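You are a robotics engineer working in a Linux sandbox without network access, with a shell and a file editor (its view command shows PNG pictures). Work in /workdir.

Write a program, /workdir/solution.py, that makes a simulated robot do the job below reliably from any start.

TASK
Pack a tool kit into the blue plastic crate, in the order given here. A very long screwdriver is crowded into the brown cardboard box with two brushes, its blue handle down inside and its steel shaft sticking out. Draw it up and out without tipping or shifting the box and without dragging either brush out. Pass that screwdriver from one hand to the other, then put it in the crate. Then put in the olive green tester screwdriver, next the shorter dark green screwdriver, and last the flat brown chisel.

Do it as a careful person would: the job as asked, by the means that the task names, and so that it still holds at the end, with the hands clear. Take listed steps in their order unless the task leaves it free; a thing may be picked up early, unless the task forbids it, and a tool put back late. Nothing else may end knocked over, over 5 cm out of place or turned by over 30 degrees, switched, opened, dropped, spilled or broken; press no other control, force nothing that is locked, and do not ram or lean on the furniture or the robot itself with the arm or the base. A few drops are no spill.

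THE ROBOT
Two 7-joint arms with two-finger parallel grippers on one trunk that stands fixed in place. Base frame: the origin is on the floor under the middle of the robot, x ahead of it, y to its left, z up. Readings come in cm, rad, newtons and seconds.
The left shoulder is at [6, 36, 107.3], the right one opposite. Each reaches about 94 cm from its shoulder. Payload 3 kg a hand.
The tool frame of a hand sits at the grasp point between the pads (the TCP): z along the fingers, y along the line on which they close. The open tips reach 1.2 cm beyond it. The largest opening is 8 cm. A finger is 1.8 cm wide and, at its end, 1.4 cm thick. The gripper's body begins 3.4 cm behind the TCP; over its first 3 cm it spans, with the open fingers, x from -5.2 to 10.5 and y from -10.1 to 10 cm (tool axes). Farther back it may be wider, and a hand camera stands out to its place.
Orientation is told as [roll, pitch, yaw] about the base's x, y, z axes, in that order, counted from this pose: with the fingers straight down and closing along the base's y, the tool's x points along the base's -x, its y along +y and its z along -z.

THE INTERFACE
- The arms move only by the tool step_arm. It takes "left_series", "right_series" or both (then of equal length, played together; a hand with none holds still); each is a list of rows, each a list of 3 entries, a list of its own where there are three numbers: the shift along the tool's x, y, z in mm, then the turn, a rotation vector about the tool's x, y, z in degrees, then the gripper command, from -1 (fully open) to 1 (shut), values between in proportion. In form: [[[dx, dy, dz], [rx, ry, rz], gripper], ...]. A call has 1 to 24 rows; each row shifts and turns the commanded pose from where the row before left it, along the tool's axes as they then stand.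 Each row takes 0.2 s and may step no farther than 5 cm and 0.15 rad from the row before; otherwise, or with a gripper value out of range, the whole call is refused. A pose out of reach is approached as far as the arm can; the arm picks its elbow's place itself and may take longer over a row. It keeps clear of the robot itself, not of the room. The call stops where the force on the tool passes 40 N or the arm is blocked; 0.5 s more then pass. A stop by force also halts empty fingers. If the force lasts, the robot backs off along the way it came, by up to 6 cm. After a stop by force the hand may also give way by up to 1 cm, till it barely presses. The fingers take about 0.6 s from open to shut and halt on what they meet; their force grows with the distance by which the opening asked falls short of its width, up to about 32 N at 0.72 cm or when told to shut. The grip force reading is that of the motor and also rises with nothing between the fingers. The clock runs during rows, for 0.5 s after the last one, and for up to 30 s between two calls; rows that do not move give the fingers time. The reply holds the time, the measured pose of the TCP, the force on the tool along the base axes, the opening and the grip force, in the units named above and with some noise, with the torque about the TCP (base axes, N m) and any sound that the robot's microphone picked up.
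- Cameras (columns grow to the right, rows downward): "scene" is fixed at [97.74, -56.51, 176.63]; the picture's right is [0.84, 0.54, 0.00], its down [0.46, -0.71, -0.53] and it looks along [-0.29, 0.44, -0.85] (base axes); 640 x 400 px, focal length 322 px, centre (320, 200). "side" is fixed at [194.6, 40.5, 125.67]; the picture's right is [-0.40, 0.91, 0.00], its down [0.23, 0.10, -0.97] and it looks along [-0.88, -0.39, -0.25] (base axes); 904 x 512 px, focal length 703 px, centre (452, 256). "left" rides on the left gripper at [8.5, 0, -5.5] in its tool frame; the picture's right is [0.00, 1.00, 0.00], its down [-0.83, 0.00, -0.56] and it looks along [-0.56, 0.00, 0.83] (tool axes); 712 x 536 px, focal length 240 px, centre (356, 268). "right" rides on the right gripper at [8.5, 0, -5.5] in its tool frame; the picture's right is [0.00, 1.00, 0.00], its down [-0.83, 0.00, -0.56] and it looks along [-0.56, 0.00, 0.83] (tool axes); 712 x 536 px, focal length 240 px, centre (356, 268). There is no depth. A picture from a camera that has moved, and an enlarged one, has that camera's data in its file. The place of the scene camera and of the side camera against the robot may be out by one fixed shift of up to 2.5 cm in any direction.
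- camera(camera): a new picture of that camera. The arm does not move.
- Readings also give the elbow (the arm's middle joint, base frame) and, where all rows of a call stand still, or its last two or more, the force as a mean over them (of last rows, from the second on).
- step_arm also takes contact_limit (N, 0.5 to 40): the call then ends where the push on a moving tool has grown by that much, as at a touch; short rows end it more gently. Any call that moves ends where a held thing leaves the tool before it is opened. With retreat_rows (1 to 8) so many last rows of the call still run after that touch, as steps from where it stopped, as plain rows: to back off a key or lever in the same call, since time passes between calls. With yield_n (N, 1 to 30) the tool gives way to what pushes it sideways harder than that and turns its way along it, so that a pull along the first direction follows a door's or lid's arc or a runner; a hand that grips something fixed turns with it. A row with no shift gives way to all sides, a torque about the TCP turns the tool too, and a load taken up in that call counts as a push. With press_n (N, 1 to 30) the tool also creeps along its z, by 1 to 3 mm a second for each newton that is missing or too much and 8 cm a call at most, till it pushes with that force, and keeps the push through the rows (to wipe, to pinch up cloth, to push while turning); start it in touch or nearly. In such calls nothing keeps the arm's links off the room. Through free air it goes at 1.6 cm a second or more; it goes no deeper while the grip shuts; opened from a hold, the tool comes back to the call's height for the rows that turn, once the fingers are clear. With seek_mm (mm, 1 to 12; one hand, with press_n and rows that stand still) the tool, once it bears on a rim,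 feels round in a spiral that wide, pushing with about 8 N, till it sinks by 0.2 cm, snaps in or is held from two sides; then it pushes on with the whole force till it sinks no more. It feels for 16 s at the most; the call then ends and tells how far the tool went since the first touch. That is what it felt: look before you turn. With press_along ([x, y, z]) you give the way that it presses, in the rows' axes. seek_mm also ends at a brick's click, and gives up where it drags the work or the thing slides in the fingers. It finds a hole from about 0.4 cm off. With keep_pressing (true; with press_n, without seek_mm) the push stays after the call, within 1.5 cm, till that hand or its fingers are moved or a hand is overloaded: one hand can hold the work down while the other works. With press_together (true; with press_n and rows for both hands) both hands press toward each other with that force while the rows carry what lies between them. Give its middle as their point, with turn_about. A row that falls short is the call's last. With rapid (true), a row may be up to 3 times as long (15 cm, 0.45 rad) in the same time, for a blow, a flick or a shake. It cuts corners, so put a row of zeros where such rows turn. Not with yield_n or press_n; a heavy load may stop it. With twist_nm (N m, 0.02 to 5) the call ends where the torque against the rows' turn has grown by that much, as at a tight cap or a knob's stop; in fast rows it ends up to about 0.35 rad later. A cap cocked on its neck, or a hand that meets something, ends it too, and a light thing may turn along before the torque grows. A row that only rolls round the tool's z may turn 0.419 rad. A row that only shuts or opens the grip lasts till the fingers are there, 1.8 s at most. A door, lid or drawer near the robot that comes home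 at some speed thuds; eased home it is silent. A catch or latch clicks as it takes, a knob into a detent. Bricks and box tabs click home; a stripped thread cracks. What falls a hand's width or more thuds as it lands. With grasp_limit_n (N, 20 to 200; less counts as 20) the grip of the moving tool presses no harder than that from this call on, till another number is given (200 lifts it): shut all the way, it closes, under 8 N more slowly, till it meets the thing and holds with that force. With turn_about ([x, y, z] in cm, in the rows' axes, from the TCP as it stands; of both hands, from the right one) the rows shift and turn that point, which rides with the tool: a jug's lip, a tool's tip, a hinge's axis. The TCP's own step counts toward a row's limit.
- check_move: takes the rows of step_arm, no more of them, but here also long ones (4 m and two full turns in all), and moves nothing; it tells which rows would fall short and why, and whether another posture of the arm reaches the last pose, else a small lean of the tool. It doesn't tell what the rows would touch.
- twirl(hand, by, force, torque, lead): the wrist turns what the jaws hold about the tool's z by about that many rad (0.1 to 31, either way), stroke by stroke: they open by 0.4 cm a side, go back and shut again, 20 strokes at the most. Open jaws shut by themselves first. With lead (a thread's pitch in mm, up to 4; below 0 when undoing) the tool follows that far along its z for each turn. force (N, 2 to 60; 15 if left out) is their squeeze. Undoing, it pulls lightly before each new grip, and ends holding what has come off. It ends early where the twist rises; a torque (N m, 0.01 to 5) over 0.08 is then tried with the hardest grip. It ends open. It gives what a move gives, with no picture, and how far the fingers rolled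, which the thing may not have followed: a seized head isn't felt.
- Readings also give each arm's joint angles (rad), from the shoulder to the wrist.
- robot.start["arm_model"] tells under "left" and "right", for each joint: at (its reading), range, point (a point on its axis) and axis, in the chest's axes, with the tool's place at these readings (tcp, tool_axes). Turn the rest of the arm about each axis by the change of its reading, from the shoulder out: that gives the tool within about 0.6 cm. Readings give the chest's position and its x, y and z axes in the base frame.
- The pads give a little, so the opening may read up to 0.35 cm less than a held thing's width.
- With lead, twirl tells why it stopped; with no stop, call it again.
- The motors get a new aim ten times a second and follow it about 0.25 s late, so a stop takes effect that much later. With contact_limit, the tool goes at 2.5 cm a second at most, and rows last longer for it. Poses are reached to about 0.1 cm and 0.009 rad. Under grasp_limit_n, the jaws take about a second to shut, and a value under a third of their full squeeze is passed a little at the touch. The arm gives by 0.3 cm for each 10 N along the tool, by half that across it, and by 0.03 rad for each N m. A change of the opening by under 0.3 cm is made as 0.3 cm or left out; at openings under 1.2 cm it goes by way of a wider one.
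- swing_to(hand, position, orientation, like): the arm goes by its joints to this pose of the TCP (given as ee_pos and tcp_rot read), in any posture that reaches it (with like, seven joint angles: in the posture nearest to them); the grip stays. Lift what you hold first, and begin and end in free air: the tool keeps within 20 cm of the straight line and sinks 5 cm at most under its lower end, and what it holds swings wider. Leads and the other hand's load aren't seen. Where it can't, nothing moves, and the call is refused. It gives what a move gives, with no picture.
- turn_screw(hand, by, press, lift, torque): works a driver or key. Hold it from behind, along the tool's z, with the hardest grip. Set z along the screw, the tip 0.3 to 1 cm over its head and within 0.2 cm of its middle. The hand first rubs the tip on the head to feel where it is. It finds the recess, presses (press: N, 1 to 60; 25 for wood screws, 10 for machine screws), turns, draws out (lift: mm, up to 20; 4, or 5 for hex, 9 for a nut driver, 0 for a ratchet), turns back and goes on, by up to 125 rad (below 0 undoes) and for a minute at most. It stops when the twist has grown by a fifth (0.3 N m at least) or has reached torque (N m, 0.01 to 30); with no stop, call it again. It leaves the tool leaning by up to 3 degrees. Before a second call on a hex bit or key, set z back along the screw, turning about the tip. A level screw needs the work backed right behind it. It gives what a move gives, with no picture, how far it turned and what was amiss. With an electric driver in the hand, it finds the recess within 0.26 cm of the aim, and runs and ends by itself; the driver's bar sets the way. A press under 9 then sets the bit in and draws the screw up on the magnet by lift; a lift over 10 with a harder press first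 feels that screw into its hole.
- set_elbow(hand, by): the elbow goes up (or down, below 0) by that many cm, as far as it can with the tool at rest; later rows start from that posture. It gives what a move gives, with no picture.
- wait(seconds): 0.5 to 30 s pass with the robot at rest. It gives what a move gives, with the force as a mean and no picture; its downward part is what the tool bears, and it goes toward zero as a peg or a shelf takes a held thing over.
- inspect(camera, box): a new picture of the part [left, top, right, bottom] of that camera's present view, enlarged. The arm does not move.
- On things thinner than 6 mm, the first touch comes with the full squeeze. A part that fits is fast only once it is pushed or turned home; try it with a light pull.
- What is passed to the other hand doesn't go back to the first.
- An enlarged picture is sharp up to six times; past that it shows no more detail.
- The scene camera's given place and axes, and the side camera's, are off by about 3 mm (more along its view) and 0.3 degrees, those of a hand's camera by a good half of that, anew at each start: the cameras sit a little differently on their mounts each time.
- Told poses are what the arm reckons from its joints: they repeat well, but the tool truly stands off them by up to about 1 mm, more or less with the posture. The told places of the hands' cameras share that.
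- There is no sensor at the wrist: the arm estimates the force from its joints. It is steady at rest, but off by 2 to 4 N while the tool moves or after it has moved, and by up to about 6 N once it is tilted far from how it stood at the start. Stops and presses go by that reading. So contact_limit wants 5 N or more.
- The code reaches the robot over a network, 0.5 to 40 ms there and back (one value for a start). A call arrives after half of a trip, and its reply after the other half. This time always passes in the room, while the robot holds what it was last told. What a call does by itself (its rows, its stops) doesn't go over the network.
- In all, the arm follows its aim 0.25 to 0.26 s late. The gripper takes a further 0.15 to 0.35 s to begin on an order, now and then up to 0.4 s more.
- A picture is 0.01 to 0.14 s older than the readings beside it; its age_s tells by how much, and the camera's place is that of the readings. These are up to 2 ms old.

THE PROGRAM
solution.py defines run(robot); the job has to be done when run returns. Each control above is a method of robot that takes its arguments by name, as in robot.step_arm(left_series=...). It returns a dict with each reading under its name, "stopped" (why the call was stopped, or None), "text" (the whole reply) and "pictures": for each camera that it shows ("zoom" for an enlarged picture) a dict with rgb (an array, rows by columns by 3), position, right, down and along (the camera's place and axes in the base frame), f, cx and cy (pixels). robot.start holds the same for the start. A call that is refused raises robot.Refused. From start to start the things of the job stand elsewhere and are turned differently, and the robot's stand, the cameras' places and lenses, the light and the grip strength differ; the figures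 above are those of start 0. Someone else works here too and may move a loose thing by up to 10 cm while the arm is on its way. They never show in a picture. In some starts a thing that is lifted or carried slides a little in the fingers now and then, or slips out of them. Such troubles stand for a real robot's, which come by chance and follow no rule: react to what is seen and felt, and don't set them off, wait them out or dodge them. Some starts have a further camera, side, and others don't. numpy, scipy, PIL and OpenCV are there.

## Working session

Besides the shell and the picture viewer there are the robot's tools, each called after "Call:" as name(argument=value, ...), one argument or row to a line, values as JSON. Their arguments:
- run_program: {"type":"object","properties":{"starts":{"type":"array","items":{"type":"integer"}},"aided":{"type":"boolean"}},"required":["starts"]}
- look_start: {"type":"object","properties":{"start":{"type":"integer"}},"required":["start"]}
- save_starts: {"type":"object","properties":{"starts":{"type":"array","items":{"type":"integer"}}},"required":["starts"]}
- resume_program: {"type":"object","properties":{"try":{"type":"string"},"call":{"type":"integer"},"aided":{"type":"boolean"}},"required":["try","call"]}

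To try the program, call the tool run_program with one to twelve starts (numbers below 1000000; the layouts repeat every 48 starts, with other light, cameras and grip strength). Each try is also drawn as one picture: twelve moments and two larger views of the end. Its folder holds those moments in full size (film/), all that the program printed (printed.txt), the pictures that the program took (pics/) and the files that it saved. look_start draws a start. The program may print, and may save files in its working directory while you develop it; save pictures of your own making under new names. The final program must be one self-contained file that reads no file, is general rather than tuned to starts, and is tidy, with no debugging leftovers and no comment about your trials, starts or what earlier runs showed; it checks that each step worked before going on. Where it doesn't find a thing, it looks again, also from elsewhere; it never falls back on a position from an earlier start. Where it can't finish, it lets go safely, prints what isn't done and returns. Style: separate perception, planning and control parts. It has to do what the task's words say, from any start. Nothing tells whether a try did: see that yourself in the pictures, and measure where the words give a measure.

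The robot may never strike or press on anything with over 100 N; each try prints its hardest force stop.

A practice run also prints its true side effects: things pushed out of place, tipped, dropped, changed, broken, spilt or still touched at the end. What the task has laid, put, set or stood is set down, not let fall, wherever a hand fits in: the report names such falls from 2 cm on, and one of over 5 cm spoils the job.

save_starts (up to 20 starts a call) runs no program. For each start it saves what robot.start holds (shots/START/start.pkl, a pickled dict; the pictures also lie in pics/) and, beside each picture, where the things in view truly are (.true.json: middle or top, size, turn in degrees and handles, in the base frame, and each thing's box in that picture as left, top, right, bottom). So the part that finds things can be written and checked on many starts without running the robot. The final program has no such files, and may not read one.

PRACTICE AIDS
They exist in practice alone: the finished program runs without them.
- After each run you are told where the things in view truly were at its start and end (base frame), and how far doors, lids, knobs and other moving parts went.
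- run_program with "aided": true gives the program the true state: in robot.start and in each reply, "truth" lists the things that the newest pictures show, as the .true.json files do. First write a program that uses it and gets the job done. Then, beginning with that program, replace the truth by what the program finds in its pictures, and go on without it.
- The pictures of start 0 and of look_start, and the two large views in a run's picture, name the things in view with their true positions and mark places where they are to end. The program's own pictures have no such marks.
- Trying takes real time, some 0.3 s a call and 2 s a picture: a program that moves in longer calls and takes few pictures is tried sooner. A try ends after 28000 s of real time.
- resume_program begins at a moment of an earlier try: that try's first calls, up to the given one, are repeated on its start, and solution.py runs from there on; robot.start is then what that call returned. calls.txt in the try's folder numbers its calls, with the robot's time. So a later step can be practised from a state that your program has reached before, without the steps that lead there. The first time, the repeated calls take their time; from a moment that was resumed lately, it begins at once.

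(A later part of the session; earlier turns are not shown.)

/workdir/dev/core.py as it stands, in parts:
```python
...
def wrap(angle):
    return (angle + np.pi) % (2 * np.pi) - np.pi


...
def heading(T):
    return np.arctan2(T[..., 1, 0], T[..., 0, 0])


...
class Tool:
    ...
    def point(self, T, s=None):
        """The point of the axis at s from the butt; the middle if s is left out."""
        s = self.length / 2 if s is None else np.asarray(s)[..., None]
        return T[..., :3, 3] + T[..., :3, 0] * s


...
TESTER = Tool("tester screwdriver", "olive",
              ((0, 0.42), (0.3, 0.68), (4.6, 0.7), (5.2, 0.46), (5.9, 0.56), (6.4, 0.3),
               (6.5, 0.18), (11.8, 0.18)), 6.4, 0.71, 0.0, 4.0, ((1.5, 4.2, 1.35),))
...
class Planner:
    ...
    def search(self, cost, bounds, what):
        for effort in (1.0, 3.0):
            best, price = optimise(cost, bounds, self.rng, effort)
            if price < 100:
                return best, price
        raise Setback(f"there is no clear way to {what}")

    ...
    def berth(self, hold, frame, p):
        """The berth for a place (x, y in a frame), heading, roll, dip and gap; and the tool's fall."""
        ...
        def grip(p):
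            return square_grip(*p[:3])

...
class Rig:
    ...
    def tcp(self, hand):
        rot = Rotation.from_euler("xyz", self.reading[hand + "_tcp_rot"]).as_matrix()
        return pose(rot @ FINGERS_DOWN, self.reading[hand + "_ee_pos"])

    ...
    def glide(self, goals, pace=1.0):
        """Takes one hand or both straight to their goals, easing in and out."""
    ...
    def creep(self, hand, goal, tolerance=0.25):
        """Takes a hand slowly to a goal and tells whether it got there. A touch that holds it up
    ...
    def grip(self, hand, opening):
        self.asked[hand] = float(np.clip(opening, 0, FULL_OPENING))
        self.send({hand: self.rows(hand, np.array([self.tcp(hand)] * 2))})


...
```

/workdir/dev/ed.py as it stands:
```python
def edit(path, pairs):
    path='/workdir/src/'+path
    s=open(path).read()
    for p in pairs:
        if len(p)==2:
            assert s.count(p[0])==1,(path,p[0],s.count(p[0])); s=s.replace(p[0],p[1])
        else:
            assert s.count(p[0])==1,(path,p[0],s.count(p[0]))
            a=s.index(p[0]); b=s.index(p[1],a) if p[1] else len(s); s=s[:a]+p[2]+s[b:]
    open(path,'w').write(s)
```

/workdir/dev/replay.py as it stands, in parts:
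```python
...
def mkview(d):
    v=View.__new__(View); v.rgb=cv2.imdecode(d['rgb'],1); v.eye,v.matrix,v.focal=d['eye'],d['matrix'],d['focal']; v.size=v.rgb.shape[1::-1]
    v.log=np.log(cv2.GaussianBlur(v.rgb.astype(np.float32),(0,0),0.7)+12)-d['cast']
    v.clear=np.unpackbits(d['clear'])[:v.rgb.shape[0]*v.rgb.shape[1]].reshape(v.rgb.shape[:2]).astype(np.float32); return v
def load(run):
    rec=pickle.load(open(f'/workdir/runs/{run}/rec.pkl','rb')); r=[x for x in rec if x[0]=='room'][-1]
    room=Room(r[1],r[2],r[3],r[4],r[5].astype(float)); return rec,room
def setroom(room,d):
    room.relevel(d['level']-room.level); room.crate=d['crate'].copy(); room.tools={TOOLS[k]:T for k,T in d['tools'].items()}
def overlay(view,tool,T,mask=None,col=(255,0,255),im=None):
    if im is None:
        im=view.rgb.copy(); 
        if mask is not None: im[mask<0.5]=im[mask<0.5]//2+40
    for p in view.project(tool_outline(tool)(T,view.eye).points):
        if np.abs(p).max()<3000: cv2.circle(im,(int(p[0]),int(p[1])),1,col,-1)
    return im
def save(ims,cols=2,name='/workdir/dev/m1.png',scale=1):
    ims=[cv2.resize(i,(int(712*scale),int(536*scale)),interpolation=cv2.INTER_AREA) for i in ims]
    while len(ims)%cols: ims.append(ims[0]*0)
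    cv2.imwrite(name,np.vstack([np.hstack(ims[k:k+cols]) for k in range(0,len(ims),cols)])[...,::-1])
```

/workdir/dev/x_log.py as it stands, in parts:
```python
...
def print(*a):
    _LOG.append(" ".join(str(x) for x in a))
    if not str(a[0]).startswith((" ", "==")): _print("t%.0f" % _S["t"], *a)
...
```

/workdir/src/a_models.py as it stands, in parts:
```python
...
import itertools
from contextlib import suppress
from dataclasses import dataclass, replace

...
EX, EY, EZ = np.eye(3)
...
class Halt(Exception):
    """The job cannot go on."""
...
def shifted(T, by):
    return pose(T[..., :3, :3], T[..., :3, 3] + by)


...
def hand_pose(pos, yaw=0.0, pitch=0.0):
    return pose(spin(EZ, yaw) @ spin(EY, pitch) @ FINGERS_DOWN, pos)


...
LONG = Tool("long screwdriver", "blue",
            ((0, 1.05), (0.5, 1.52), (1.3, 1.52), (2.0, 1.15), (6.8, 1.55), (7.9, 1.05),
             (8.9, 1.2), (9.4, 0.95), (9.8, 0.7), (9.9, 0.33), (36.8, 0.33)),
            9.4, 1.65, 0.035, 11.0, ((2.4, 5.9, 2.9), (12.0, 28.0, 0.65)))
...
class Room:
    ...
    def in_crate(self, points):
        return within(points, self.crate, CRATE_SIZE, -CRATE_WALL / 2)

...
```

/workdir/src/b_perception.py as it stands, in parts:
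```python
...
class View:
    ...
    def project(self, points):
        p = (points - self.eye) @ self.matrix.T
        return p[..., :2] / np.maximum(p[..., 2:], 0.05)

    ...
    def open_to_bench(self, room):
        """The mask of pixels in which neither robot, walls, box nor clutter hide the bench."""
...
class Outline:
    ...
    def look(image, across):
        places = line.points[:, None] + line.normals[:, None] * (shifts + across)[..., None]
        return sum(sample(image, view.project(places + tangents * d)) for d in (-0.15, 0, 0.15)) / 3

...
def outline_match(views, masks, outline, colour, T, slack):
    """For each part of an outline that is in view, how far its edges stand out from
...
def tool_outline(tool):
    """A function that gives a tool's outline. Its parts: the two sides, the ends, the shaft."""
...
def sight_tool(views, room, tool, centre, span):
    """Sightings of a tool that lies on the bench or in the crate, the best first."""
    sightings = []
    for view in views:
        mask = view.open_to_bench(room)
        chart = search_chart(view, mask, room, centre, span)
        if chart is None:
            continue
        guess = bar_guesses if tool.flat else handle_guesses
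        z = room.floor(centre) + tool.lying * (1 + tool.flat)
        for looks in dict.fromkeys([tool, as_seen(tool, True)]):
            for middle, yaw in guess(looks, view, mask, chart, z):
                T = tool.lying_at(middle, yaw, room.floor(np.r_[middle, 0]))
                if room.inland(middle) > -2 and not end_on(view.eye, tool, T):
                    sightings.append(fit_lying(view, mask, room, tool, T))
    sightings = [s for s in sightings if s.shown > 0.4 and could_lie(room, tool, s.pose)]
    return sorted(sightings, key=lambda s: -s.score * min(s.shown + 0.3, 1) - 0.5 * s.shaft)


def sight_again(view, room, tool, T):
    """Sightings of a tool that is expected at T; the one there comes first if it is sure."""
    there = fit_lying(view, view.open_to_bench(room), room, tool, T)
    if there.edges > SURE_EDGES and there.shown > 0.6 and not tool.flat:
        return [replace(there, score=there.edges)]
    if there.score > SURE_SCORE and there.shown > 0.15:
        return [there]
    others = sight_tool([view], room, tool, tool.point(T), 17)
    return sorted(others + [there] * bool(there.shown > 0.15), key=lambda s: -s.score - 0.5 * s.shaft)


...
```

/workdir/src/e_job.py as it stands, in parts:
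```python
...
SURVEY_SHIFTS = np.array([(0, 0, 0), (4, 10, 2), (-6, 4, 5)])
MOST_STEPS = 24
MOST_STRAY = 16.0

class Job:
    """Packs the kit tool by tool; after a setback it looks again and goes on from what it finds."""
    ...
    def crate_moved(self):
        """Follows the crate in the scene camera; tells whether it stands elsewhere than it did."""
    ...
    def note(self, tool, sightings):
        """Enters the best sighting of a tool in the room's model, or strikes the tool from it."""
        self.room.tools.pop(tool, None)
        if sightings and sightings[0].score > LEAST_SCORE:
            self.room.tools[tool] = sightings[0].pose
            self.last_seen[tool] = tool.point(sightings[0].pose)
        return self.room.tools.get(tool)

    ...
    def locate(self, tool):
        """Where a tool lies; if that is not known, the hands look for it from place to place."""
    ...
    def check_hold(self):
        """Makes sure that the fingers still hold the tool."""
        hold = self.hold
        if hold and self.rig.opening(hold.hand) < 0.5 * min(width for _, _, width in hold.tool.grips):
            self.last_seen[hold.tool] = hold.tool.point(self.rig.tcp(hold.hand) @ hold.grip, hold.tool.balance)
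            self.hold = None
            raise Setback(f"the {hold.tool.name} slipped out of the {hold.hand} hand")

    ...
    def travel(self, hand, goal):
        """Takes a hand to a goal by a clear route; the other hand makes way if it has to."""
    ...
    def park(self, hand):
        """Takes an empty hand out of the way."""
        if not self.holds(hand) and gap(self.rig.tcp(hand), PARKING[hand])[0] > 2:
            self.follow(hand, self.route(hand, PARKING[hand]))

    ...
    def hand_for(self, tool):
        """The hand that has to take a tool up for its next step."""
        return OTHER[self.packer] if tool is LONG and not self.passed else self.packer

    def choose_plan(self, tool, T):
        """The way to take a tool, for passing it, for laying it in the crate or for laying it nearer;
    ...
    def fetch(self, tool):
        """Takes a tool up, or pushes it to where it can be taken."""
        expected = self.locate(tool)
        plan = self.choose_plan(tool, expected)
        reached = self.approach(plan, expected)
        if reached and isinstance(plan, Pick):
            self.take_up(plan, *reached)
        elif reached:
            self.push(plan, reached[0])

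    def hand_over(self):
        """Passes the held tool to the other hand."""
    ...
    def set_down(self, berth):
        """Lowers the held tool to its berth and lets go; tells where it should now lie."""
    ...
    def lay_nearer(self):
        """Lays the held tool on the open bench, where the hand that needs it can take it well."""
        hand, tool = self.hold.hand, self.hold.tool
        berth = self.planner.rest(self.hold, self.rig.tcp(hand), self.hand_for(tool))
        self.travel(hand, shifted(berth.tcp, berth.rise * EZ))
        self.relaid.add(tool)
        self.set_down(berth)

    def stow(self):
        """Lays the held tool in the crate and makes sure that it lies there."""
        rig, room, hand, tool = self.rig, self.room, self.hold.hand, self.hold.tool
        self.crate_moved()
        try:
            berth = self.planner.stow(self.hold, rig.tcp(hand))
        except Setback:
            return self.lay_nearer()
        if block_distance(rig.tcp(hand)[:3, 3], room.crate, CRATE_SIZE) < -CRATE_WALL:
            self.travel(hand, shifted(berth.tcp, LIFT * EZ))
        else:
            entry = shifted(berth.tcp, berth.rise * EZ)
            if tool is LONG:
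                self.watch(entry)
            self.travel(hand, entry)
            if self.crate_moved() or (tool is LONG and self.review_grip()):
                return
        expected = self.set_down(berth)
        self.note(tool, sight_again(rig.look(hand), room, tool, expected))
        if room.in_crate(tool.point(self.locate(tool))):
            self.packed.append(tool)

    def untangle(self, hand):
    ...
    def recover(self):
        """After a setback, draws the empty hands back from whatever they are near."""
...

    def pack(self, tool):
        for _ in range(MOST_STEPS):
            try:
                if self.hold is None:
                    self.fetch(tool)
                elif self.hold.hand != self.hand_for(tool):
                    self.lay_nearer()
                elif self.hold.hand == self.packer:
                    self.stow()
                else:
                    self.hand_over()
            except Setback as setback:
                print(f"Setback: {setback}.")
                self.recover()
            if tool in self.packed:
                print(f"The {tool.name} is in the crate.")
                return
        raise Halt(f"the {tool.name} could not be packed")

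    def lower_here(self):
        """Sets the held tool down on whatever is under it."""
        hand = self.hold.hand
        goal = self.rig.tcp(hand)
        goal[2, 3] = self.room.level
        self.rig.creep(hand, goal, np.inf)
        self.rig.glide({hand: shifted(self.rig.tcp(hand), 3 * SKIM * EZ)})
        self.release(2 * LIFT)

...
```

```bash
cd /workdir && cat > /tmp/r.py <<'EOF'
from replay import *
ims=[]
for run in ('031_start88','031_start136'):
    rec,room=load(run)
    for r in rec:
        if r[0]=='sight' and r[3].startswith('tester') and len(r[1])==1:
            v=mkview(r[1][0]); setroom(room,r[2]); ss=sight_tool([v],room,TESTER,r[4],r[5])
            if ss and abs(np.degrees(wrap(heading(ss[0].pose)-np.radians(r[7][1]))))>90:
                print(run,[(TESTER.point(s.pose),round(np.degrees(heading(s.pose))),round(s.score,2),round(s.edges,2),round(s.shown,2),round(s.shaft,2)) for s in ss])
                m=v.open_to_bench(room); im=overlay(v,TESTER,ss[0].pose,m)
                for s in ss[:2]: print(outline_match([v],[m],tool_outline(TESTER),'olive',s.pose,0.2))
                c=v.project(TESTER.point(ss[0].pose)).astype(int); ims.append(cv2.resize(im[max(c[1]-100,0):c[1]+100,max(c[0]-133,0):c[0]+133],(712,536)))
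save(ims)
EOF
dev/py /tmp/r.py
```

```text
031_start88 [(array([55.83, 15.94, 75.71]), -63, np.float32(0.63), np.float32(0.69), np.float64(0.71), np.float32(0.0)), (array([53.34, 20.77, 75.71]), 119, np.float32(0.46), np.float32(0.62), np.float64(0.98), np.float32(0.34))]
({np.int64(0): np.float32(0.74164677), np.int64(1): np.float32(0.5707918), np.int64(2): np.float32(0.75395936)}, np.float64(0.7073170731707317))
({np.int64(0): np.float32(0.61469), np.int64(1): np.float32(0.7305101), np.int64(2): np.float32(0.7562824), np.int64(3): np.float32(0.3702105)}, np.float64(0.975609756097561))
031_start136 [(array([55.85, 16.3 , 75.71]), -55, np.float32(0.59), np.float32(0.63), np.float64(0.7), np.float32(0.0)), (array([52.71, 20.7 , 75.71]), 127, np.float32(0.4), np.float32(0.54), np.float64(0.96), np.float32(0.26))]
({np.int64(0): np.float32(0.6791558), np.int64(1): np.float32(0.5562961), np.int64(2): np.float32(0.6523749)}, np.float64(0.6951219512195121))
({np.int64(0): np.float32(0.5599367), np.int64(1): np.float32(0.6737262), np.int64(2): np.float32(0.6733854), np.int64(3): np.float32(0.26464713)}, np.float64(0.9634146341463414))
```

View /workdir/dev/m1.png

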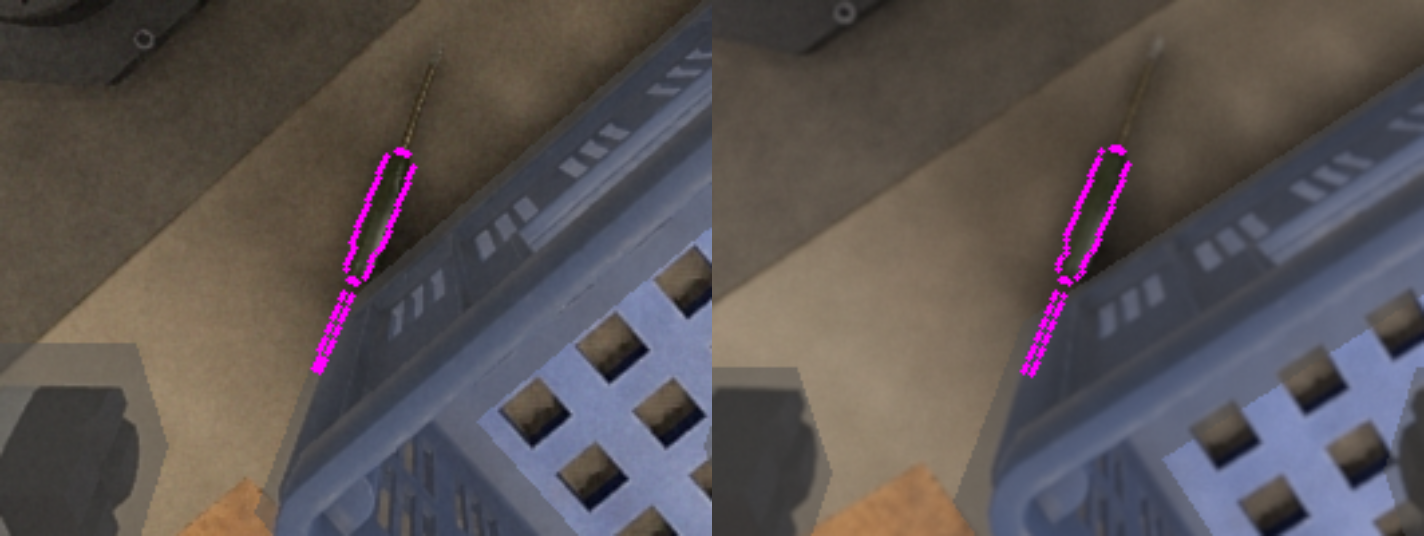

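```bash
cd /workdir && dev/py - <<'EOF'
from ed import edit
edit('b_perception.py',[
("min(s.shown + 0.3, 1) - 0.5 * s.shaft)","min(s.shown + 0.3, 1) - s.shaft)"),
("key=lambda s: -s.score - 0.5 * s.shaft)","key=lambda s: -s.score - s.shaft)"),
])
edit('e_job.py',[
("MOST_STEPS = 24\n","MOST_STEPS = 30\nMOST_REPEATS = 5\n"),
("""        expected = self.locate(tool)
        plan = self.choose_plan(tool, expected)
""","""        expected = self.locate(tool)
        try:
            plan = self.choose_plan(tool, expected)
        except Setback:
            del self.room.tools[tool]
            raise
"""),
("""        expected = self.set_down(berth)
        self.note(tool, sight_again(rig.look(hand), room, tool, expected))
""","""        expected = self.set_down(berth)
        self.note(tool, sight_again(rig.look(hand), room, tool, expected))
        if self.crate_moved():
            room.tools.pop(tool, None)
"""),
("    def pack(self, tool):","    def lower_here",'''    def advance(self, tool):
        """Takes the next step with a tool."""
        if self.hold is None:
            self.fetch(tool)
        elif self.hold.hand != self.hand_for(tool):
            self.lay_nearer()
        elif self.hold.hand == self.packer:
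            self.stow()
        else:
            self.hand_over()

    def pack(self, tool):
        """Takes steps with a tool till it has been seen to lie in the crate."""
        setbacks = Counter()
        for _ in range(MOST_STEPS):
            try:
                self.advance(tool)
            except Setback as setback:
                print(f"Setback: {setback}.")
                setbacks[str(setback)] += 1
                self.recover()
            if tool in self.packed:
                print(f"The {tool.name} is in the crate.")
                return
            if max(setbacks.values(), default=0) > MOST_REPEATS:
                break
        if self.hold or self.hand_for(tool) != self.packer or not self.room.in_crate(tool.point(self.locate(tool))):
            raise Halt(f"the {tool.name} could not be packed")
        print(f"The {tool.name} lies in the crate as it fell; no hand can take it up to set it down again.")
        self.packed.append(tool)

'''),
])
edit('a_models.py',[("from contextlib import suppress\n","from collections import Counter\nfrom contextlib import suppress\n")])
open('/workdir/dev/x_force.py','w').write('''# dev only: push the crate with the robot before packing; let go of small tools over the crate once
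_pack = Job.pack
def _shove_crate(self):
    rig, room = self.rig, self.room
    C = room.crate.copy(); way = C[:3, 1] * np.sign(C[1, 1])
    if abs(C[1, 0]) > abs(C[1, 1]): way, half = C[:3, 0] * np.sign(C[1, 0]), 20
    else: half = 15
    side = np.cross(way, EZ); side *= -np.sign(side[0])
    p = C[:3, 3] - way * (half + 2.5) + side * 4 + EZ * 15.2
    yaw = wrap(2 * np.arctan2(way[1], way[0]) + np.pi) / 2
    self.park("right"); rig.grip("left", 0.5)
    self.travel("left", hand_pose(p + EZ * 9, yaw)); rig.glide({"left": hand_pose(p, yaw)})
    rig.glide({"left": hand_pose(p + way * 7, yaw)}, 0.2); rig.glide({"left": hand_pose(p + way * 5 + EZ * 14, yaw)}); rig.grip("left", 8)
    self.park("left")
def _pack2(self, tool):
    if tool is LONG: _shove_crate(self)
    _pack(self, tool)
Job.pack = _pack2
_sd = Job.set_down; _done = set()
def _set_down(self, berth):
    h = self.hold
    if h.tool not in _done and self.room.in_crate(berth.tcp[:3, 3]):
        _done.add(h.tool); self.rig.creep(h.hand, shifted(berth.tcp, 11 * EZ))
        self.rig.grip(h.hand, 5); self.rig.grip(h.hand, 0); self.check_hold()
    return _sd(self, berth)
Job.set_down = _set_down
''')
EOF
python3 dev/build.py x_log.py x_force.py; dev/py dev/fake.py -t 11 & dev/py dev/fake.py -t 12; wait; dev/py dev/tab.py 2>/dev/null | head -30
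```

```text
2132 lines
 11 ok   falls 0.3 0.1 0.2 0.3 hand 0.3 arm 0.7 load -1.4 other 3.5 reach 1.3 shoves 0 grasps 7 t279 cpu53 
      Setback: the long screwdriver no longer lies by the fingers.
 12 ok   falls 0.1 0.2 0.3 0.7 hand 1.4 arm 2.2 load 0.2 other 1.9 reach 1.2 shoves 0 grasps 10 t382 cpu64 
      SLIP long screwdriver left fall 0.3 crate 
      SLIP short screwdriver left fall 16.7 crate
 0 |lo 82,-31,76.1 -90 t2|bo 103,-27,82.5 36|re 90,25,76.2 -166|te 72,-9,75.7 43|sh 58,-15,75.8 177|co 58,-37,75.5 118 False []
 1 |lo 82,-26,76.1 -90 t2|bo 108,-15,82.5 -113|re 71,31,76.2 -93|te 60,-2,75.7 63|sh 70,-10,75.8 -54|co 62,-22,75.5 96 False []
 2 |lo 82,-21,76.1 -90 t2|bo 109,-12,82.5 -72|re 90,33,76.2 -107|te 55,18,75.7 87|sh 71,-7,75.8 179|co 61,5,75.5 -58 False []
 3 |lo 80,-31,76.0 -71 t23|bo 90,-9,82.5 -122|re 97,28,76.2 -174|te 59,5,75.7 -178|sh 71,-10,75.8 165|co 62,-36,75.5 -127 False []
 4 |lo 77,-31,76.1 -90 t2|bo 85,-1,82.7 -66|re 86,27,76.2 -178|te 58,-9,75.7 -168|sh 66,-15,75.8 -162|co 56,-28,75.5 -117 False []
 5 |lo 82,-26,76.1 -90 t2|bo 103,-12,82.5 47|re 95,30,76.2 -176|te 67,-22,75.7 -36|sh 68,-10,75.8 98|co 63,-34,75.5 -70 False []
 6 |lo 82,-26,76.1 -90 t2|bo 100,-9,82.5 135|re 79,27,76.2 88|te 58,15,75.7 76|sh 63,-9,75.8 -39|co 63,-23,75.5 -18 False []
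 7 |lo 82,-21,76.1 -90 t2|bo 104,-10,82.5 92|re 90,33,76.2 -3|te 63,-17,75.7 17|sh 59,2,75.8 25|co 55,-26,75.5 -106 False []
 8 |lo 82,-26,76.1 -90 t2|bo 94,-12,82.5 82|re 71,29,76.2 157|te 62,-24,75.7 179|sh 62,-12,75.8 174|co 59,-36,75.5 78 False []
 9 |lo 76,-30,76.0 -89 t23|bo 94,-24,82.5 4|re 74,24,76.2 -153|te 61,-18,75.7 174|sh 57,-11,75.8 -45|co 52,-34,75.5 -69 False []
10 |lo 77,-26,76.1 -90 t2|bo 88,-3,82.5 -22|re 77,23,76.2 0|te 51,6,75.7 -81|sh 51,-12,75.8 -62|co 62,-4,75.5 -123 False []
11 |lo 72,-21,76.1 -90 t2|bo 95,-20,82.5 92|re 61,30,76.2 -8|te 59,4,75.7 -76|sh 60,-6,75.8 25|co 53,-35,75.5 82 False ['hand brush']
12 |lo 77,-31,76.1 -90 t2|bo 99,-32,82.5 172|re 83,20,76.2 -168|te 52,-2,75.7 -31|sh 59,-17,75.8 -104|co 58,-38,75.5 70 False []
13 |lo 77,-26,76.1 -90 t2|bo 98,-22,82.5 -18|re 75,30,76.2 -84|te 58,-4,75.7 -164|sh 54,2,75.8 3|co 53,-17,75.5 -141 False []
14 |lo 77,-26,76.1 -90 t2|bo 97,-10,82.5 -24|re 86,31,76.2 -23|te 70,1,75.7 -34|sh 70,-12,75.8 -102|co 55,-27,75.5 -173 False []
15 |lo 77,-21,76.1 -90 t2|bo 101,-7,82.5 -63|re 87,34,76.2 7|te 66,7,75.7 35|sh 65,-7,75.8 -148|co 50,-4,75.5 99 False []
16 |lo 77,-26,76.1 -90 t2|bo 89,-2,82.5 170|re 75,30,76.2 172|te 59,2,75.7 173|sh 59,-10,75.8 -167|co 55,-28,75.5 120 False []
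17 |lo 77,-26,76.1 -90 t2|bo 100,-8,82.5 -166|re 90,25,76.2 -176|te 55,-13,75.7 1|sh 69,-6,75.8 -26|co 60,-5,75.5 -107 False []
18 |lo 82,-30,76.0 -86 t68|bo 93,-16,82.5 49|re 86,24,76.2 162|te 64,-17,75.7 -4|sh 67,-11,75.8 171|co 59,-25,75.5 164 False []
19 |lo 72,-21,76.1 -90 t2|bo 97,-7,82.5 117|re 66,28,76.2 161|te 47,-2,75.7 -77|sh 65,0,75.8 60|co 48,-16,75.5 111 False []
20 |lo 72,-31,76.1 -90 t2|bo 84,-26,82.5 101|re 70,31,76.2 -178|te 59,1,75.7 -142|sh 50,-16,75.8 136|co 47,-38,75.5 -77 False ['hand brush', 'wire brush']
21 |lo 82,-26,76.1 -90 t2|bo 109,-10,82.5 -172|re 95,26,76.2 -10|te 66,-4,75.7 -16|sh 75,-6,75.8 -96|co 57,-17,75.5 73 False []
22 |lo 68,-27,76.0 -83 t112|bo 85,-23,82.5 49|re 79,29,76.2 104|te 54,-2,75.7 -53|sh 66,-6,75.8 -174|co 73,1,75.5 -150 False ['hand brush', 'wire brush']
23 |lo 77,-21,76.1 -90 t2|bo 100,-11,82.5 -128|re 79,31,76.2 176|te 57,4,75.7 84|sh 64,-5,75.8 44|co 57,-20,75.5 -38 False []
24 |lo 77,-21,76.1 -90 t2|bo 94,-16,82.5 106|re 76,33,76.2 1|te 52,8,75.7 -99|sh 56,-4,75.8 142|co 58,-34,75.5 -92 False []
25 |lo 82,-26,76.1 -90 t2|bo 94,2,82.5 -150|re 80,33,76.2 6|te 58,-2,75.7 -38|sh 72,-9,75.8 115|co 72,1,75.5 -37 False []
26 |lo 74,-27,76.0 -86 t68|bo 82,-3,82.6 -120|re 76,26,76.2 -1|te 61,-2,75.7 -164|sh 65,-13,75.8 -55|co 51,-29,75.5 93 False ['hand brush']
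27 |lo 82,-31,76.1 -90 t2|bo 103,-8,82.5 101|re 98,26,76.2 -176|te 55,-14,75.7 -74|sh 66,-8,75.8 93|co 58,-35,75.5 -168 False []
28 |lo 77,-26,76.1 -90 t2|bo 100,-16,82.5 -61|re 90,30,76.2 85|te 63,9,75.7 -77|sh 63,-14,75.8 -66|co 57,-37,75.5 145 False []
29 |lo 72,-26,76.1 -90 t2|bo 92,-21,82.5 -121|re 77,24,76.2 -161|te 48,-3,75.7 173|sh 58,-13,75.8 -110|co 51,-35,75.5 -98 False []
```

Call:
run_program(
  starts=[25,29],
  aided=true,
)

```text
start 25: the program ran to its end; ended at 469 s after 219 calls; force stops 0; side effects: resale crate was pushed out of place; chisel was dropped, not set down; cold chisel was let fall 11 cm into its place; picture: runs/032_start25/film.png
truly, at the start (base frame, cm): screwdriver middle [81.7, -25.6, 76.1], turned -90.0 degrees; resale crate top [80.0, 32.8, 76.2], turned 6.0 degrees; tester screwdriver middle [57.5, -1.8, 75.7], turned -38.0 degrees; screwdriver middle [71.5, -9.4, 75.8], turned 115.0 degrees; cold chisel middle [71.8, 1.1, 75.5], turned -37.0 degrees; box middle [93.7, 2.4, 82.5], turned -150.0 degrees; plastic crate middle [80.0, 32.8, 83.5], turned 6.0 degrees
truly, at the end (base frame, cm): screwdriver middle [80.3, 39.6, 77.2], turned 35.0 degrees; resale crate top [80.0, 39.4, 76.2], turned 3.0 degrees; tester screwdriver middle [74.9, 44.2, 76.9], turned 44.0 degrees; screwdriver middle [87.1, 36.9, 76.9], turned 71.0 degrees; cold chisel middle [80.6, 33.4, 76.7], turned -112.0 degrees; box middle [93.7, 2.4, 82.5], turned -150.0 degrees
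t166 The crate has been moved.
t195 Setback: the long screwdriver slipped out of the left hand.
t239 The long screwdriver is in the crate.
t274 Setback: the tester screwdriver slipped out of the left hand.
t313 The tester screwdriver is in the crate.
t350 Setback: the short screwdriver slipped out of the left hand.
t389 The short screwdriver is in the crate.
t424 Setback: the chisel slipped out of the left hand.
t464 The chisel is in the crate.

start 29: the program ran to its end; ended at 499 s after 231 calls; force stops 0; side effects: resale crate was pushed out of place; picture: runs/032_start29/film.png
truly, at the start (base frame, cm): screwdriver middle [71.7, -25.6, 76.1], turned -90.0 degrees; resale crate top [77.1, 24.4, 76.2], turned -161.0 degrees; tester screwdriver middle [48.1, -3.3, 75.7], turned 173.0 degrees; screwdriver middle [57.6, -12.6, 75.8], turned -110.0 degrees; cold chisel middle [51.0, -35.0, 75.5], turned -98.0 degrees; box middle [91.5, -21.3, 82.5], turned -121.0 degrees; plastic crate middle [77.1, 24.4, 83.5], turned -161.0 degrees
truly, at the end (base frame, cm): screwdriver middle [75.7, 30.4, 77.2], turned -16.0 degrees; resale crate top [75.3, 30.9, 76.2], turned -163.0 degrees; tester screwdriver middle [78.0, 37.1, 76.9], turned 148.0 degrees; screwdriver middle [69.3, 23.4, 76.9], turned -107.0 degrees; cold chisel middle [64.7, 26.9, 76.7], turned -142.0 degrees; box middle [91.5, -21.3, 82.5], turned -121.0 degrees
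t181 The crate has been moved.
t210 Setback: the long screwdriver slipped out of the left hand.
t261 The long screwdriver is in the crate.
t293 Setback: the tester screwdriver slipped out of the left hand.
t332 The tester screwdriver is in the crate.
t366 Setback: the short screwdriver slipped out of the left hand.
t404 The short screwdriver is in the crate.
t439 Setback: the chisel slipped out of the left hand.
t492 The chisel is in the crate.
```

```bash
cd /workdir && tail -n 62 runs/032_start25/log.txt | cut -c1-200; grep -n "crate moved True" -B3 -A3 runs/032_start2[59]/log.txt | cut -c1-220
```

```text
    #184 t404 l 23r c [70.93, 1.72, 76.32] [ 0.   -0.13 -0.64] w 4.75 F [-0.7, -0.1, 0.7] stopped in row 13 (left hand): the force on the tool changed by as much as was asked; the commanded pose now l
    #185 t405 l 2r [70.95, 1.73, 76.42] [ 0.   -0.13 -0.64] w 4.75 F [-1.1, -0.1, 0.1]  
    #186 camera {'camera': 'left'}
  last chisel [71.52  1.74 75.56] 144 s0.37 e0.44 v1.00 expected [71.3   1.46 75.56] true ([71.8, 1.1, 75.5], -37.0, 1)
    #187 t407 l 1r [70.94, 1.74, 76.41] [ 0.   -0.13 -0.64] w 2.09 F [-1.3, 0.0, 0.2]  
    #188 t408 l 1r [70.95, 1.74, 76.41] [ 0.   -0.13 -0.64] w 2.09 F [-1.8, 0.1, 0.4]  
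    #189 t410 l 7r c [70.89, 1.75, 79.94] [ 0.   -0.13 -0.64] w 2.09 F [-1.3, -0.6, -3.4]  
== stow
    #190 camera {'camera': 'scene'}
  crate moved False 0.0s match 0.80 [('box', [93.7, 2.4, 82.5]), ('plastic crate', [80.0, 39.4, 83.5])]
  plan lay the chisel in the crate [ 0.18 -5.76  1.19  0.04 -0.   -1.79] cost 1.6 0.4s
  route left 2 0.3s
    #191 t414 l 15r [70.02, 8.37, 97.96] [-0.02 -0.09 -1.51] w 2.09 F [-1.1, -0.8, -2.0]  
    #192 t417 l 13r [80.35, 33.84, 96.51] [-0.04 -0.13 -1.91] w 2.09 F [-0.5, -2.0, -2.9]  
    #193 camera {'camera': 'scene'}
  crate moved False 0.0s match 0.79 [('box', [93.7, 2.4, 82.5]), ('plastic crate', [80.0, 39.4, 83.5])]
    #194 t421 l 16r c [80.48, 33.67, 88.57] [-0.04 -0.13 -1.92] w 2.09 F [-0.9, -1.9, -3.5]  
    #195 t422 l 1r [80.49, 33.67, 88.58] [-0.04 -0.13 -1.92] w 5.02 F [-1.7, -1.7, -2.1]  ['heard: thud']
    #196 t424 l 1r [80.49, 33.66, 88.57] [-0.04 -0.13 -1.92] w 0.0 F [-1.7, -1.7, -2.0]  
Setback: the chisel slipped out of the left hand.
== recover
== fetch chisel
  plan look [ 79.76  31.75 103.09  -1.89   0.49] cost 0.6 0.2s
  plan look [ 68.98   5.17 114.7    1.1   -0.18] cost 6.7 0.2s
  route left 1 0.1s
    #197 t426 l 9r [79.84, 31.83, 103.16] [ 0.    0.49 -1.88] w 0.0 F [0.4, -1.1, -2.5]  
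    #198 t428 l 1r [79.84, 31.82, 103.16] [ 0.    0.49 -1.88] w 7.94 F [0.4, -1.2, -2.4]  
    #199 inspect {'camera': 'left', 'box': [85, 50, 607, 443]}
  sight chisel [79.83 33.14 76.76] 70 s0.59 e0.60 v1.00 | [90.16 39.51 76.76] 3 s0.00 e0.62 v1.00 | [69.7  47.52 76.76] 3 s0.00 e0.60 v1.00 true ([79.6, 32.9, 76.7], -110.0, 1) 1.5s
  plan take the chisel [ 5.12  0.7   0.19  0.02  0.87  5.25 -1.97 -0.01 -0.19 -4.  ] cost 2.4 1.1s
  route left 1 0.1s
    #200 t433 l 9r [80.52, 35.12, 88.45] [ 0.   -0.19 -1.9 ] w 4.75 F [-2.0, -1.6, -0.2]  
    #201 camera {'camera': 'left'}
  again chisel [79.72 32.9  76.76] 70 s0.53 e0.59 v0.82 expected [79.83 33.14 76.76] true ([79.6, 32.9, 76.7], -110.0, 1) 0.0s
    #202 t434 l 2r [80.26, 34.49, 86.48] [ 0.   -0.18 -1.9 ] w 4.75 F [-1.0, -2.4, -0.1]  
    #203 t438 l 17r c [79.67, 32.8, 78.41] [-0.   -0.18 -1.9 ] w 4.75 F [-1.8, -2.2, -0.9]  
    #204 t441 l 24r c [79.68, 32.9, 77.54] [ 0.   -0.19 -1.91] w 4.75 F [-1.9, -2.3, 0.9] stopped in row 13 (left hand): the force on the tool changed by as much as was asked; the commanded pose now l
    #205 t442 l 2r [79.7, 32.91, 77.66] [ 0.   -0.19 -1.91] w 4.75 F [-1.8, -2.2, 0.3]  
    #206 camera {'camera': 'left'}
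  last chisel [79.86 32.85 76.74] 69 s0.00 e0.46 v1.00 expected [79.72 32.9  76.74] true ([79.6, 32.9, 76.7], -110.0, 1)
    #207 t444 l 1r [79.7, 32.92, 77.66] [ 0.   -0.19 -1.91] w 2.13 F [-1.9, -2.2, 0.5]  
    #208 t444 l 1r [79.7, 32.92, 77.66] [ 0.   -0.19 -1.91] w 2.13 F [-1.8, -2.2, 0.4]  
    #209 t446 l 7r c [79.68, 32.88, 81.13] [ 0.   -0.19 -1.91] w 2.13 F [-1.1, -2.8, -1.4]  
== stow
    #210 camera {'camera': 'scene'}
  crate moved False 0.0s match 0.77 [('box', [93.7, 2.4, 82.5]), ('plastic crate', [80.0, 39.4, 83.5])]
  plan lay the chisel in the crate [ 0.24 -6.06  1.15 -0.01  0.04 -0.29] cost 0.6 0.6s
  route left 1 0.1s
    #211 t448 l 3r [80.49, 33.46, 81.27] [ 0.01 -0.22 -1.95] w 2.13 F [-2.0, -2.8, -0.2]  
    #212 t450 l 6r c [80.56, 33.53, 78.8] [ 0.   -0.23 -1.96] w 2.13 F [-1.5, -1.4, 0.5]  
    #213 t454 l 24r c [80.62, 33.47, 77.67] [ 0.   -0.22 -1.96] w 2.13 F [-2.1, -1.6, 1.4] stopped in row 17 (left hand): the force on the tool changed by as much as was asked; the commanded pose now 
    #214 t455 l 2r [80.58, 33.47, 77.7] [ 0.   -0.22 -1.96] w 2.13 F [-2.2, -1.4, -0.2]  
    #215 t456 l 1r [80.59, 33.53, 77.72] [ 0.01 -0.23 -1.96] w 3.72 F [-1.8, -1.9, 1.2]  
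    #216 t464 l 24r c [80.55, 33.36, 96.58] [ 0.01 -0.23 -1.96] w 3.72 F [-0.8, -1.6, -2.7]  
    #217 camera {'camera': 'left'}
  again chisel [80.71 33.6  76.74] 69 s0.57 e0.61 v1.00 expected [80.57 33.43 76.74] true ([80.6, 33.4, 76.7], -112.0, 1) 0.0s
    #218 camera {'camera': 'scene'}
  crate moved False 0.0s match 0.79 [('box', [93.7, 2.4, 82.5]), ('plastic crate', [80.0, 39.4, 83.5])]
The chisel is in the crate.
== finish
  route left 1 0.1s
    #219 t468 l 20r [50.04, 51.89, 120.98] [ 0.  -0.2 -0.5] w 3.72 F [0.3, -2.1, -0.1]  
runs/032_start25/log.txt-99-== stow
runs/032_start25/log.txt-100-    #66 camera {'camera': 'scene'}
runs/032_start25/log.txt-101-The crate has been moved.
runs/032_start25/log.txt:102:  crate moved True 5.2s match 0.13 [('box', [93.7, 2.4, 82.5])]
runs/032_start25/log.txt-103-  plan lay the long screwdriver in the crate [-4.48 -1.84  0.54 -0.06  0.01 -2.76] cost 1.5 0.4s
runs/032_start25/log.txt-104-  plan look [ 78.19 -38.76 114.68   1.52  -0.85] cost 1.9 0.3s
runs/032_start25/log.txt-105-  route right 1 0.1s
--
runs/032_start29/log.txt-110-== stow
runs/032_start29/log.txt-111-    #70 camera {'camera': 'scene'}
runs/032_start29/log.txt-112-The crate has been moved.
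runs/032_start29/log.txt:113:  crate moved True 5.2s match 0.16 [('box', [91.5, -21.3, 82.5])]
runs/032_start29/log.txt-114-  plan lay the long screwdriver in the crate [-11.55   2.54  -0.44   0.04  -0.02  -0.23] cost 1.7 0.5s
runs/032_start29/log.txt-115-  plan look [ 77.54 -31.96 111.88   1.59  -0.87] cost 1.3 0.3s
runs/032_start29/log.txt-116-  route right 1 0.1s
```

```bash
cd /workdir && for s in 25 29; do grep -A400 "slipped" runs/032_start$s/log.txt | grep "slipped\|  again\|thud" | sed 's/ | .*\(expected\)/ \1/' | cut -c1-175; echo; done
```

```text
Setback: the long screwdriver slipped out of the left hand.
  again long screwdriver [80.29 40.76 77.17] 33 s0.40 e0.53 v0.71 expected [80.38 40.8  77.17] true ([80.3, 40.8, 77.2], 33.0, 112) 0.2s
  again long screwdriver [80.1  39.57 77.2 ] 35 s0.41 e0.53 v0.76 expected [80.3  39.75 77.2 ] true ([80.3, 39.6, 77.2], 35.0, 112) 0.2s
  again tester screwdriver [57.49 -1.78 75.7 ] -38 s0.72 e0.72 v1.00 expected [57.8  -1.93 75.7 ] true ([57.5, -1.8, 75.7], -38.0, 0) 0.0s
    #115 t273 l 1r [70.67, 40.18, 88.56] [-0.04 -0.11 -2.86] w 5.02 F [-1.0, -2.8, -0.8]  ['heard: thud']
Setback: the tester screwdriver slipped out of the left hand.
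  again tester screwdriver [72.79 42.4  76.91] 17 s0.68 e0.68 v1.00 expected [72.8  42.41 76.91] true ([72.9, 42.5, 76.9], 17.0, 157) 0.1s
  again tester screwdriver [74.83 44.07 76.91] 44 s0.68 e0.68 v1.00 expected [74.93 44.23 76.91] true ([74.9, 44.2, 76.9], 44.0, 157) 0.1s
  again short screwdriver [71.74 -9.7  75.76] 115 s0.65 e0.65 v1.00 expected [71.92 -9.26 75.76] true ([71.5, -9.4, 75.8], 115.0, 0) 0.1s
Setback: the short screwdriver slipped out of the left hand.
  again short screwdriver [84.78 35.5  76.96] 72 s0.75 e0.75 v1.00 expected [84.84 35.68 76.96] true ([84.7, 35.6, 76.9], 72.0, 113) 0.1s
  again short screwdriver [87.21 36.86 76.98] 71 s0.75 e0.75 v1.00 expected [86.45 36.97 76.98] true ([87.1, 36.9, 76.9], 71.0, 67) 0.1s
  again chisel [71.3   1.46 75.57] 144 s0.46 e0.47 v1.00 expected [72.03  1.06 75.57] true ([71.8, 1.1, 75.5], -37.0, 1) 0.0s
    #195 t422 l 1r [80.49, 33.67, 88.58] [-0.04 -0.13 -1.92] w 5.02 F [-1.7, -1.7, -2.1]  ['heard: thud']
Setback: the chisel slipped out of the left hand.
  again chisel [79.72 32.9  76.76] 70 s0.53 e0.59 v0.82 expected [79.83 33.14 76.76] true ([79.6, 32.9, 76.7], -110.0, 1) 0.0s
  again chisel [80.71 33.6  76.74] 69 s0.57 e0.61 v1.00 expected [80.57 33.43 76.74] true ([80.6, 33.4, 76.7], -112.0, 1) 0.0s

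Setback: the long screwdriver slipped out of the left hand.
  again long screwdriver [75.26 28.61 77.22] -9 s0.75 e0.75 v0.74 expected [75.5  28.2  77.22] true ([75.6, 28.4, 77.2], -9.0, 68) 0.0s
  again long screwdriver [75.39 30.51 77.23] -17 s0.72 e0.72 v0.88 expected [75.31 30.44 77.23] true ([75.7, 30.4, 77.2], -16.0, 68) 0.0s
  again tester screwdriver [48.05 -3.09 75.73] 172 s0.80 e0.80 v1.00 expected [47.97 -2.96 75.73] true ([48.1, -3.3, 75.7], 173.0, 0) 0.1s
    #121 t292 l 1r [68.27, 26.19, 88.86] [-0.1   0.03 -0.55] w 5.04 F [-1.1, 0.5, 0.7]  ['heard: thud']
Setback: the tester screwdriver slipped out of the left hand.
  again tester screwdriver [65.07 28.54 76.93] 147 s0.72 e0.72 v1.00 expected [65.06 28.57 76.93] true ([65.0, 28.4, 76.9], 148.0, 23) 0.1s
  again tester screwdriver [78.12 37.3  76.96] 148 s0.68 e0.68 v1.00 expected [77.84 37.11 76.96] true ([78.0, 37.1, 76.9], 148.0, 23) 0.1s
  again short screwdriver [ 57.89 -12.43  75.81] -110 s0.68 e0.68 v1.00 expected [ 57.7  -12.45  75.81] true ([57.6, -12.6, 75.8], -110.0, 0) 0.0s
    #162 t365 l 1r [70.16, 26.93, 88.69] [-0.05 -0.1  -1.89] w 5.04 F [-0.5, 1.8, 0.3]  ['heard: thud']
Setback: the short screwdriver slipped out of the left hand.
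  again short screwdriver [71.07 23.94 76.99] -105 s0.73 e0.73 v1.00 expected [71.06 23.91 76.99] true ([70.9, 23.9, 76.9], -105.0, 157) 0.1s
  again short screwdriver [69.48 23.33 77.  ] -107 s0.72 e0.72 v1.00 expected [69.27 23.54 77.  ] true ([69.3, 23.4, 76.9], -107.0, 157) 0.1s
  again chisel [ 51.31 -34.16  75.59] 81 s0.67 e0.71 v1.00 expected [ 51.26 -34.69  75.59] true ([51.0, -35.0, 75.5], -98.0, 1) 0.0s
    #202 t438 l 1r [76.01, 25.51, 89.3] [-0.04 -0.23 -0.85] w 4.99 F [-0.8, -0.6, 0.7]  ['heard: thud']
Setback: the chisel slipped out of the left hand.
  again chisel [77.45 24.26 76.77] 129 s0.55 e0.58 v0.75 expected [77.49 24.02 76.77] true ([77.3, 24.1, 76.7], -51.0, 1) 0.0s
  again chisel [65.12 26.94 76.78] 38 s0.61 e0.62 v1.00 expected [64.77 26.96 76.78] true ([64.7, 26.9, 76.7], -142.0, 1) 0.0s
```

```bash
cd /workdir && cat > /tmp/s.py <<'EOF'
import glob,re
n=0;picks=0;passes=0
for f in sorted(glob.glob('/workdir/runs/0[123]*/log.txt')):
    if '/032' in f: continue
    L=open(f).read().splitlines(); step=''; tool=''; last=''
    passes+=sum('plan lay the long screwdriver in the crate' in l for l in L)>0
    for i,l in enumerate(L):
        if l.startswith('== '):
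            if l.split()[1] in('fetch','pick','pick_up','take_up'): tool=' '.join(l.split()[2:])
            if l.split()[1]!='recover': step=l.split()[1]
        if l.startswith('    #') and ('left the tool' in l):
            m=re.search(r't\d+ (\w) \d+r( c)? (\[[^\]]*\])',l)
            print(f.split('/')[-2],tool[:6],step,m.group(1),m.group(3))
print(passes)
EOF
python3 /tmp/s.py
```

```text
011_start1 tester stow l [62.09, -1.19, 90.04]
014_start4 tester stow l [60.49, 7.04, 96.26]
014_start4 tester fetch l [63.28, 1.79, 79.89]
014_start4 short  stow l [64.1, -8.11, 88.49]
014_start4 chisel stow l [57.22, -21.54, 83.38]
017_start66 short  fetch l [66.62, -10.25, 79.52]
017_start68 short  fetch l [51.22, -16.97, 79.28]
017_start75 long s hand_over r [72.44, -34.32, 85.1]
017_start75 long s fetch r [76.75, -35.62, 79.29]
017_start75 short  stow l [68.51, -8.45, 82.07]
017_start75 chisel fetch r [58.75, -34.85, 78.76]
017_start85 tester stow l [64.96, -8.56, 89.25]
028_start19 short  stow l [63.88, -1.66, 96.59]
028_start23 chisel stow l [72.54, 1.63, 96.5]
028_start24 long s fetch r [76.57, -18.74, 78.8]
028_start24 long s fetch r [75.94, -6.29, 79.98]
028_start24 short  stow l [65.04, 15.72, 97.53]
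028_start54 short  stow l [63.02, -8.52, 89.11]
028_start54 chisel stow l [68.4, -7.9, 91.12]
028_start54 chisel fetch l [67.05, -11.21, 79.51]
028_start8 short  stow l [64.73, -5.72, 85.25]
031_start40 tester lay_nearer r [53.31, 16.53, 82.77]
31
```

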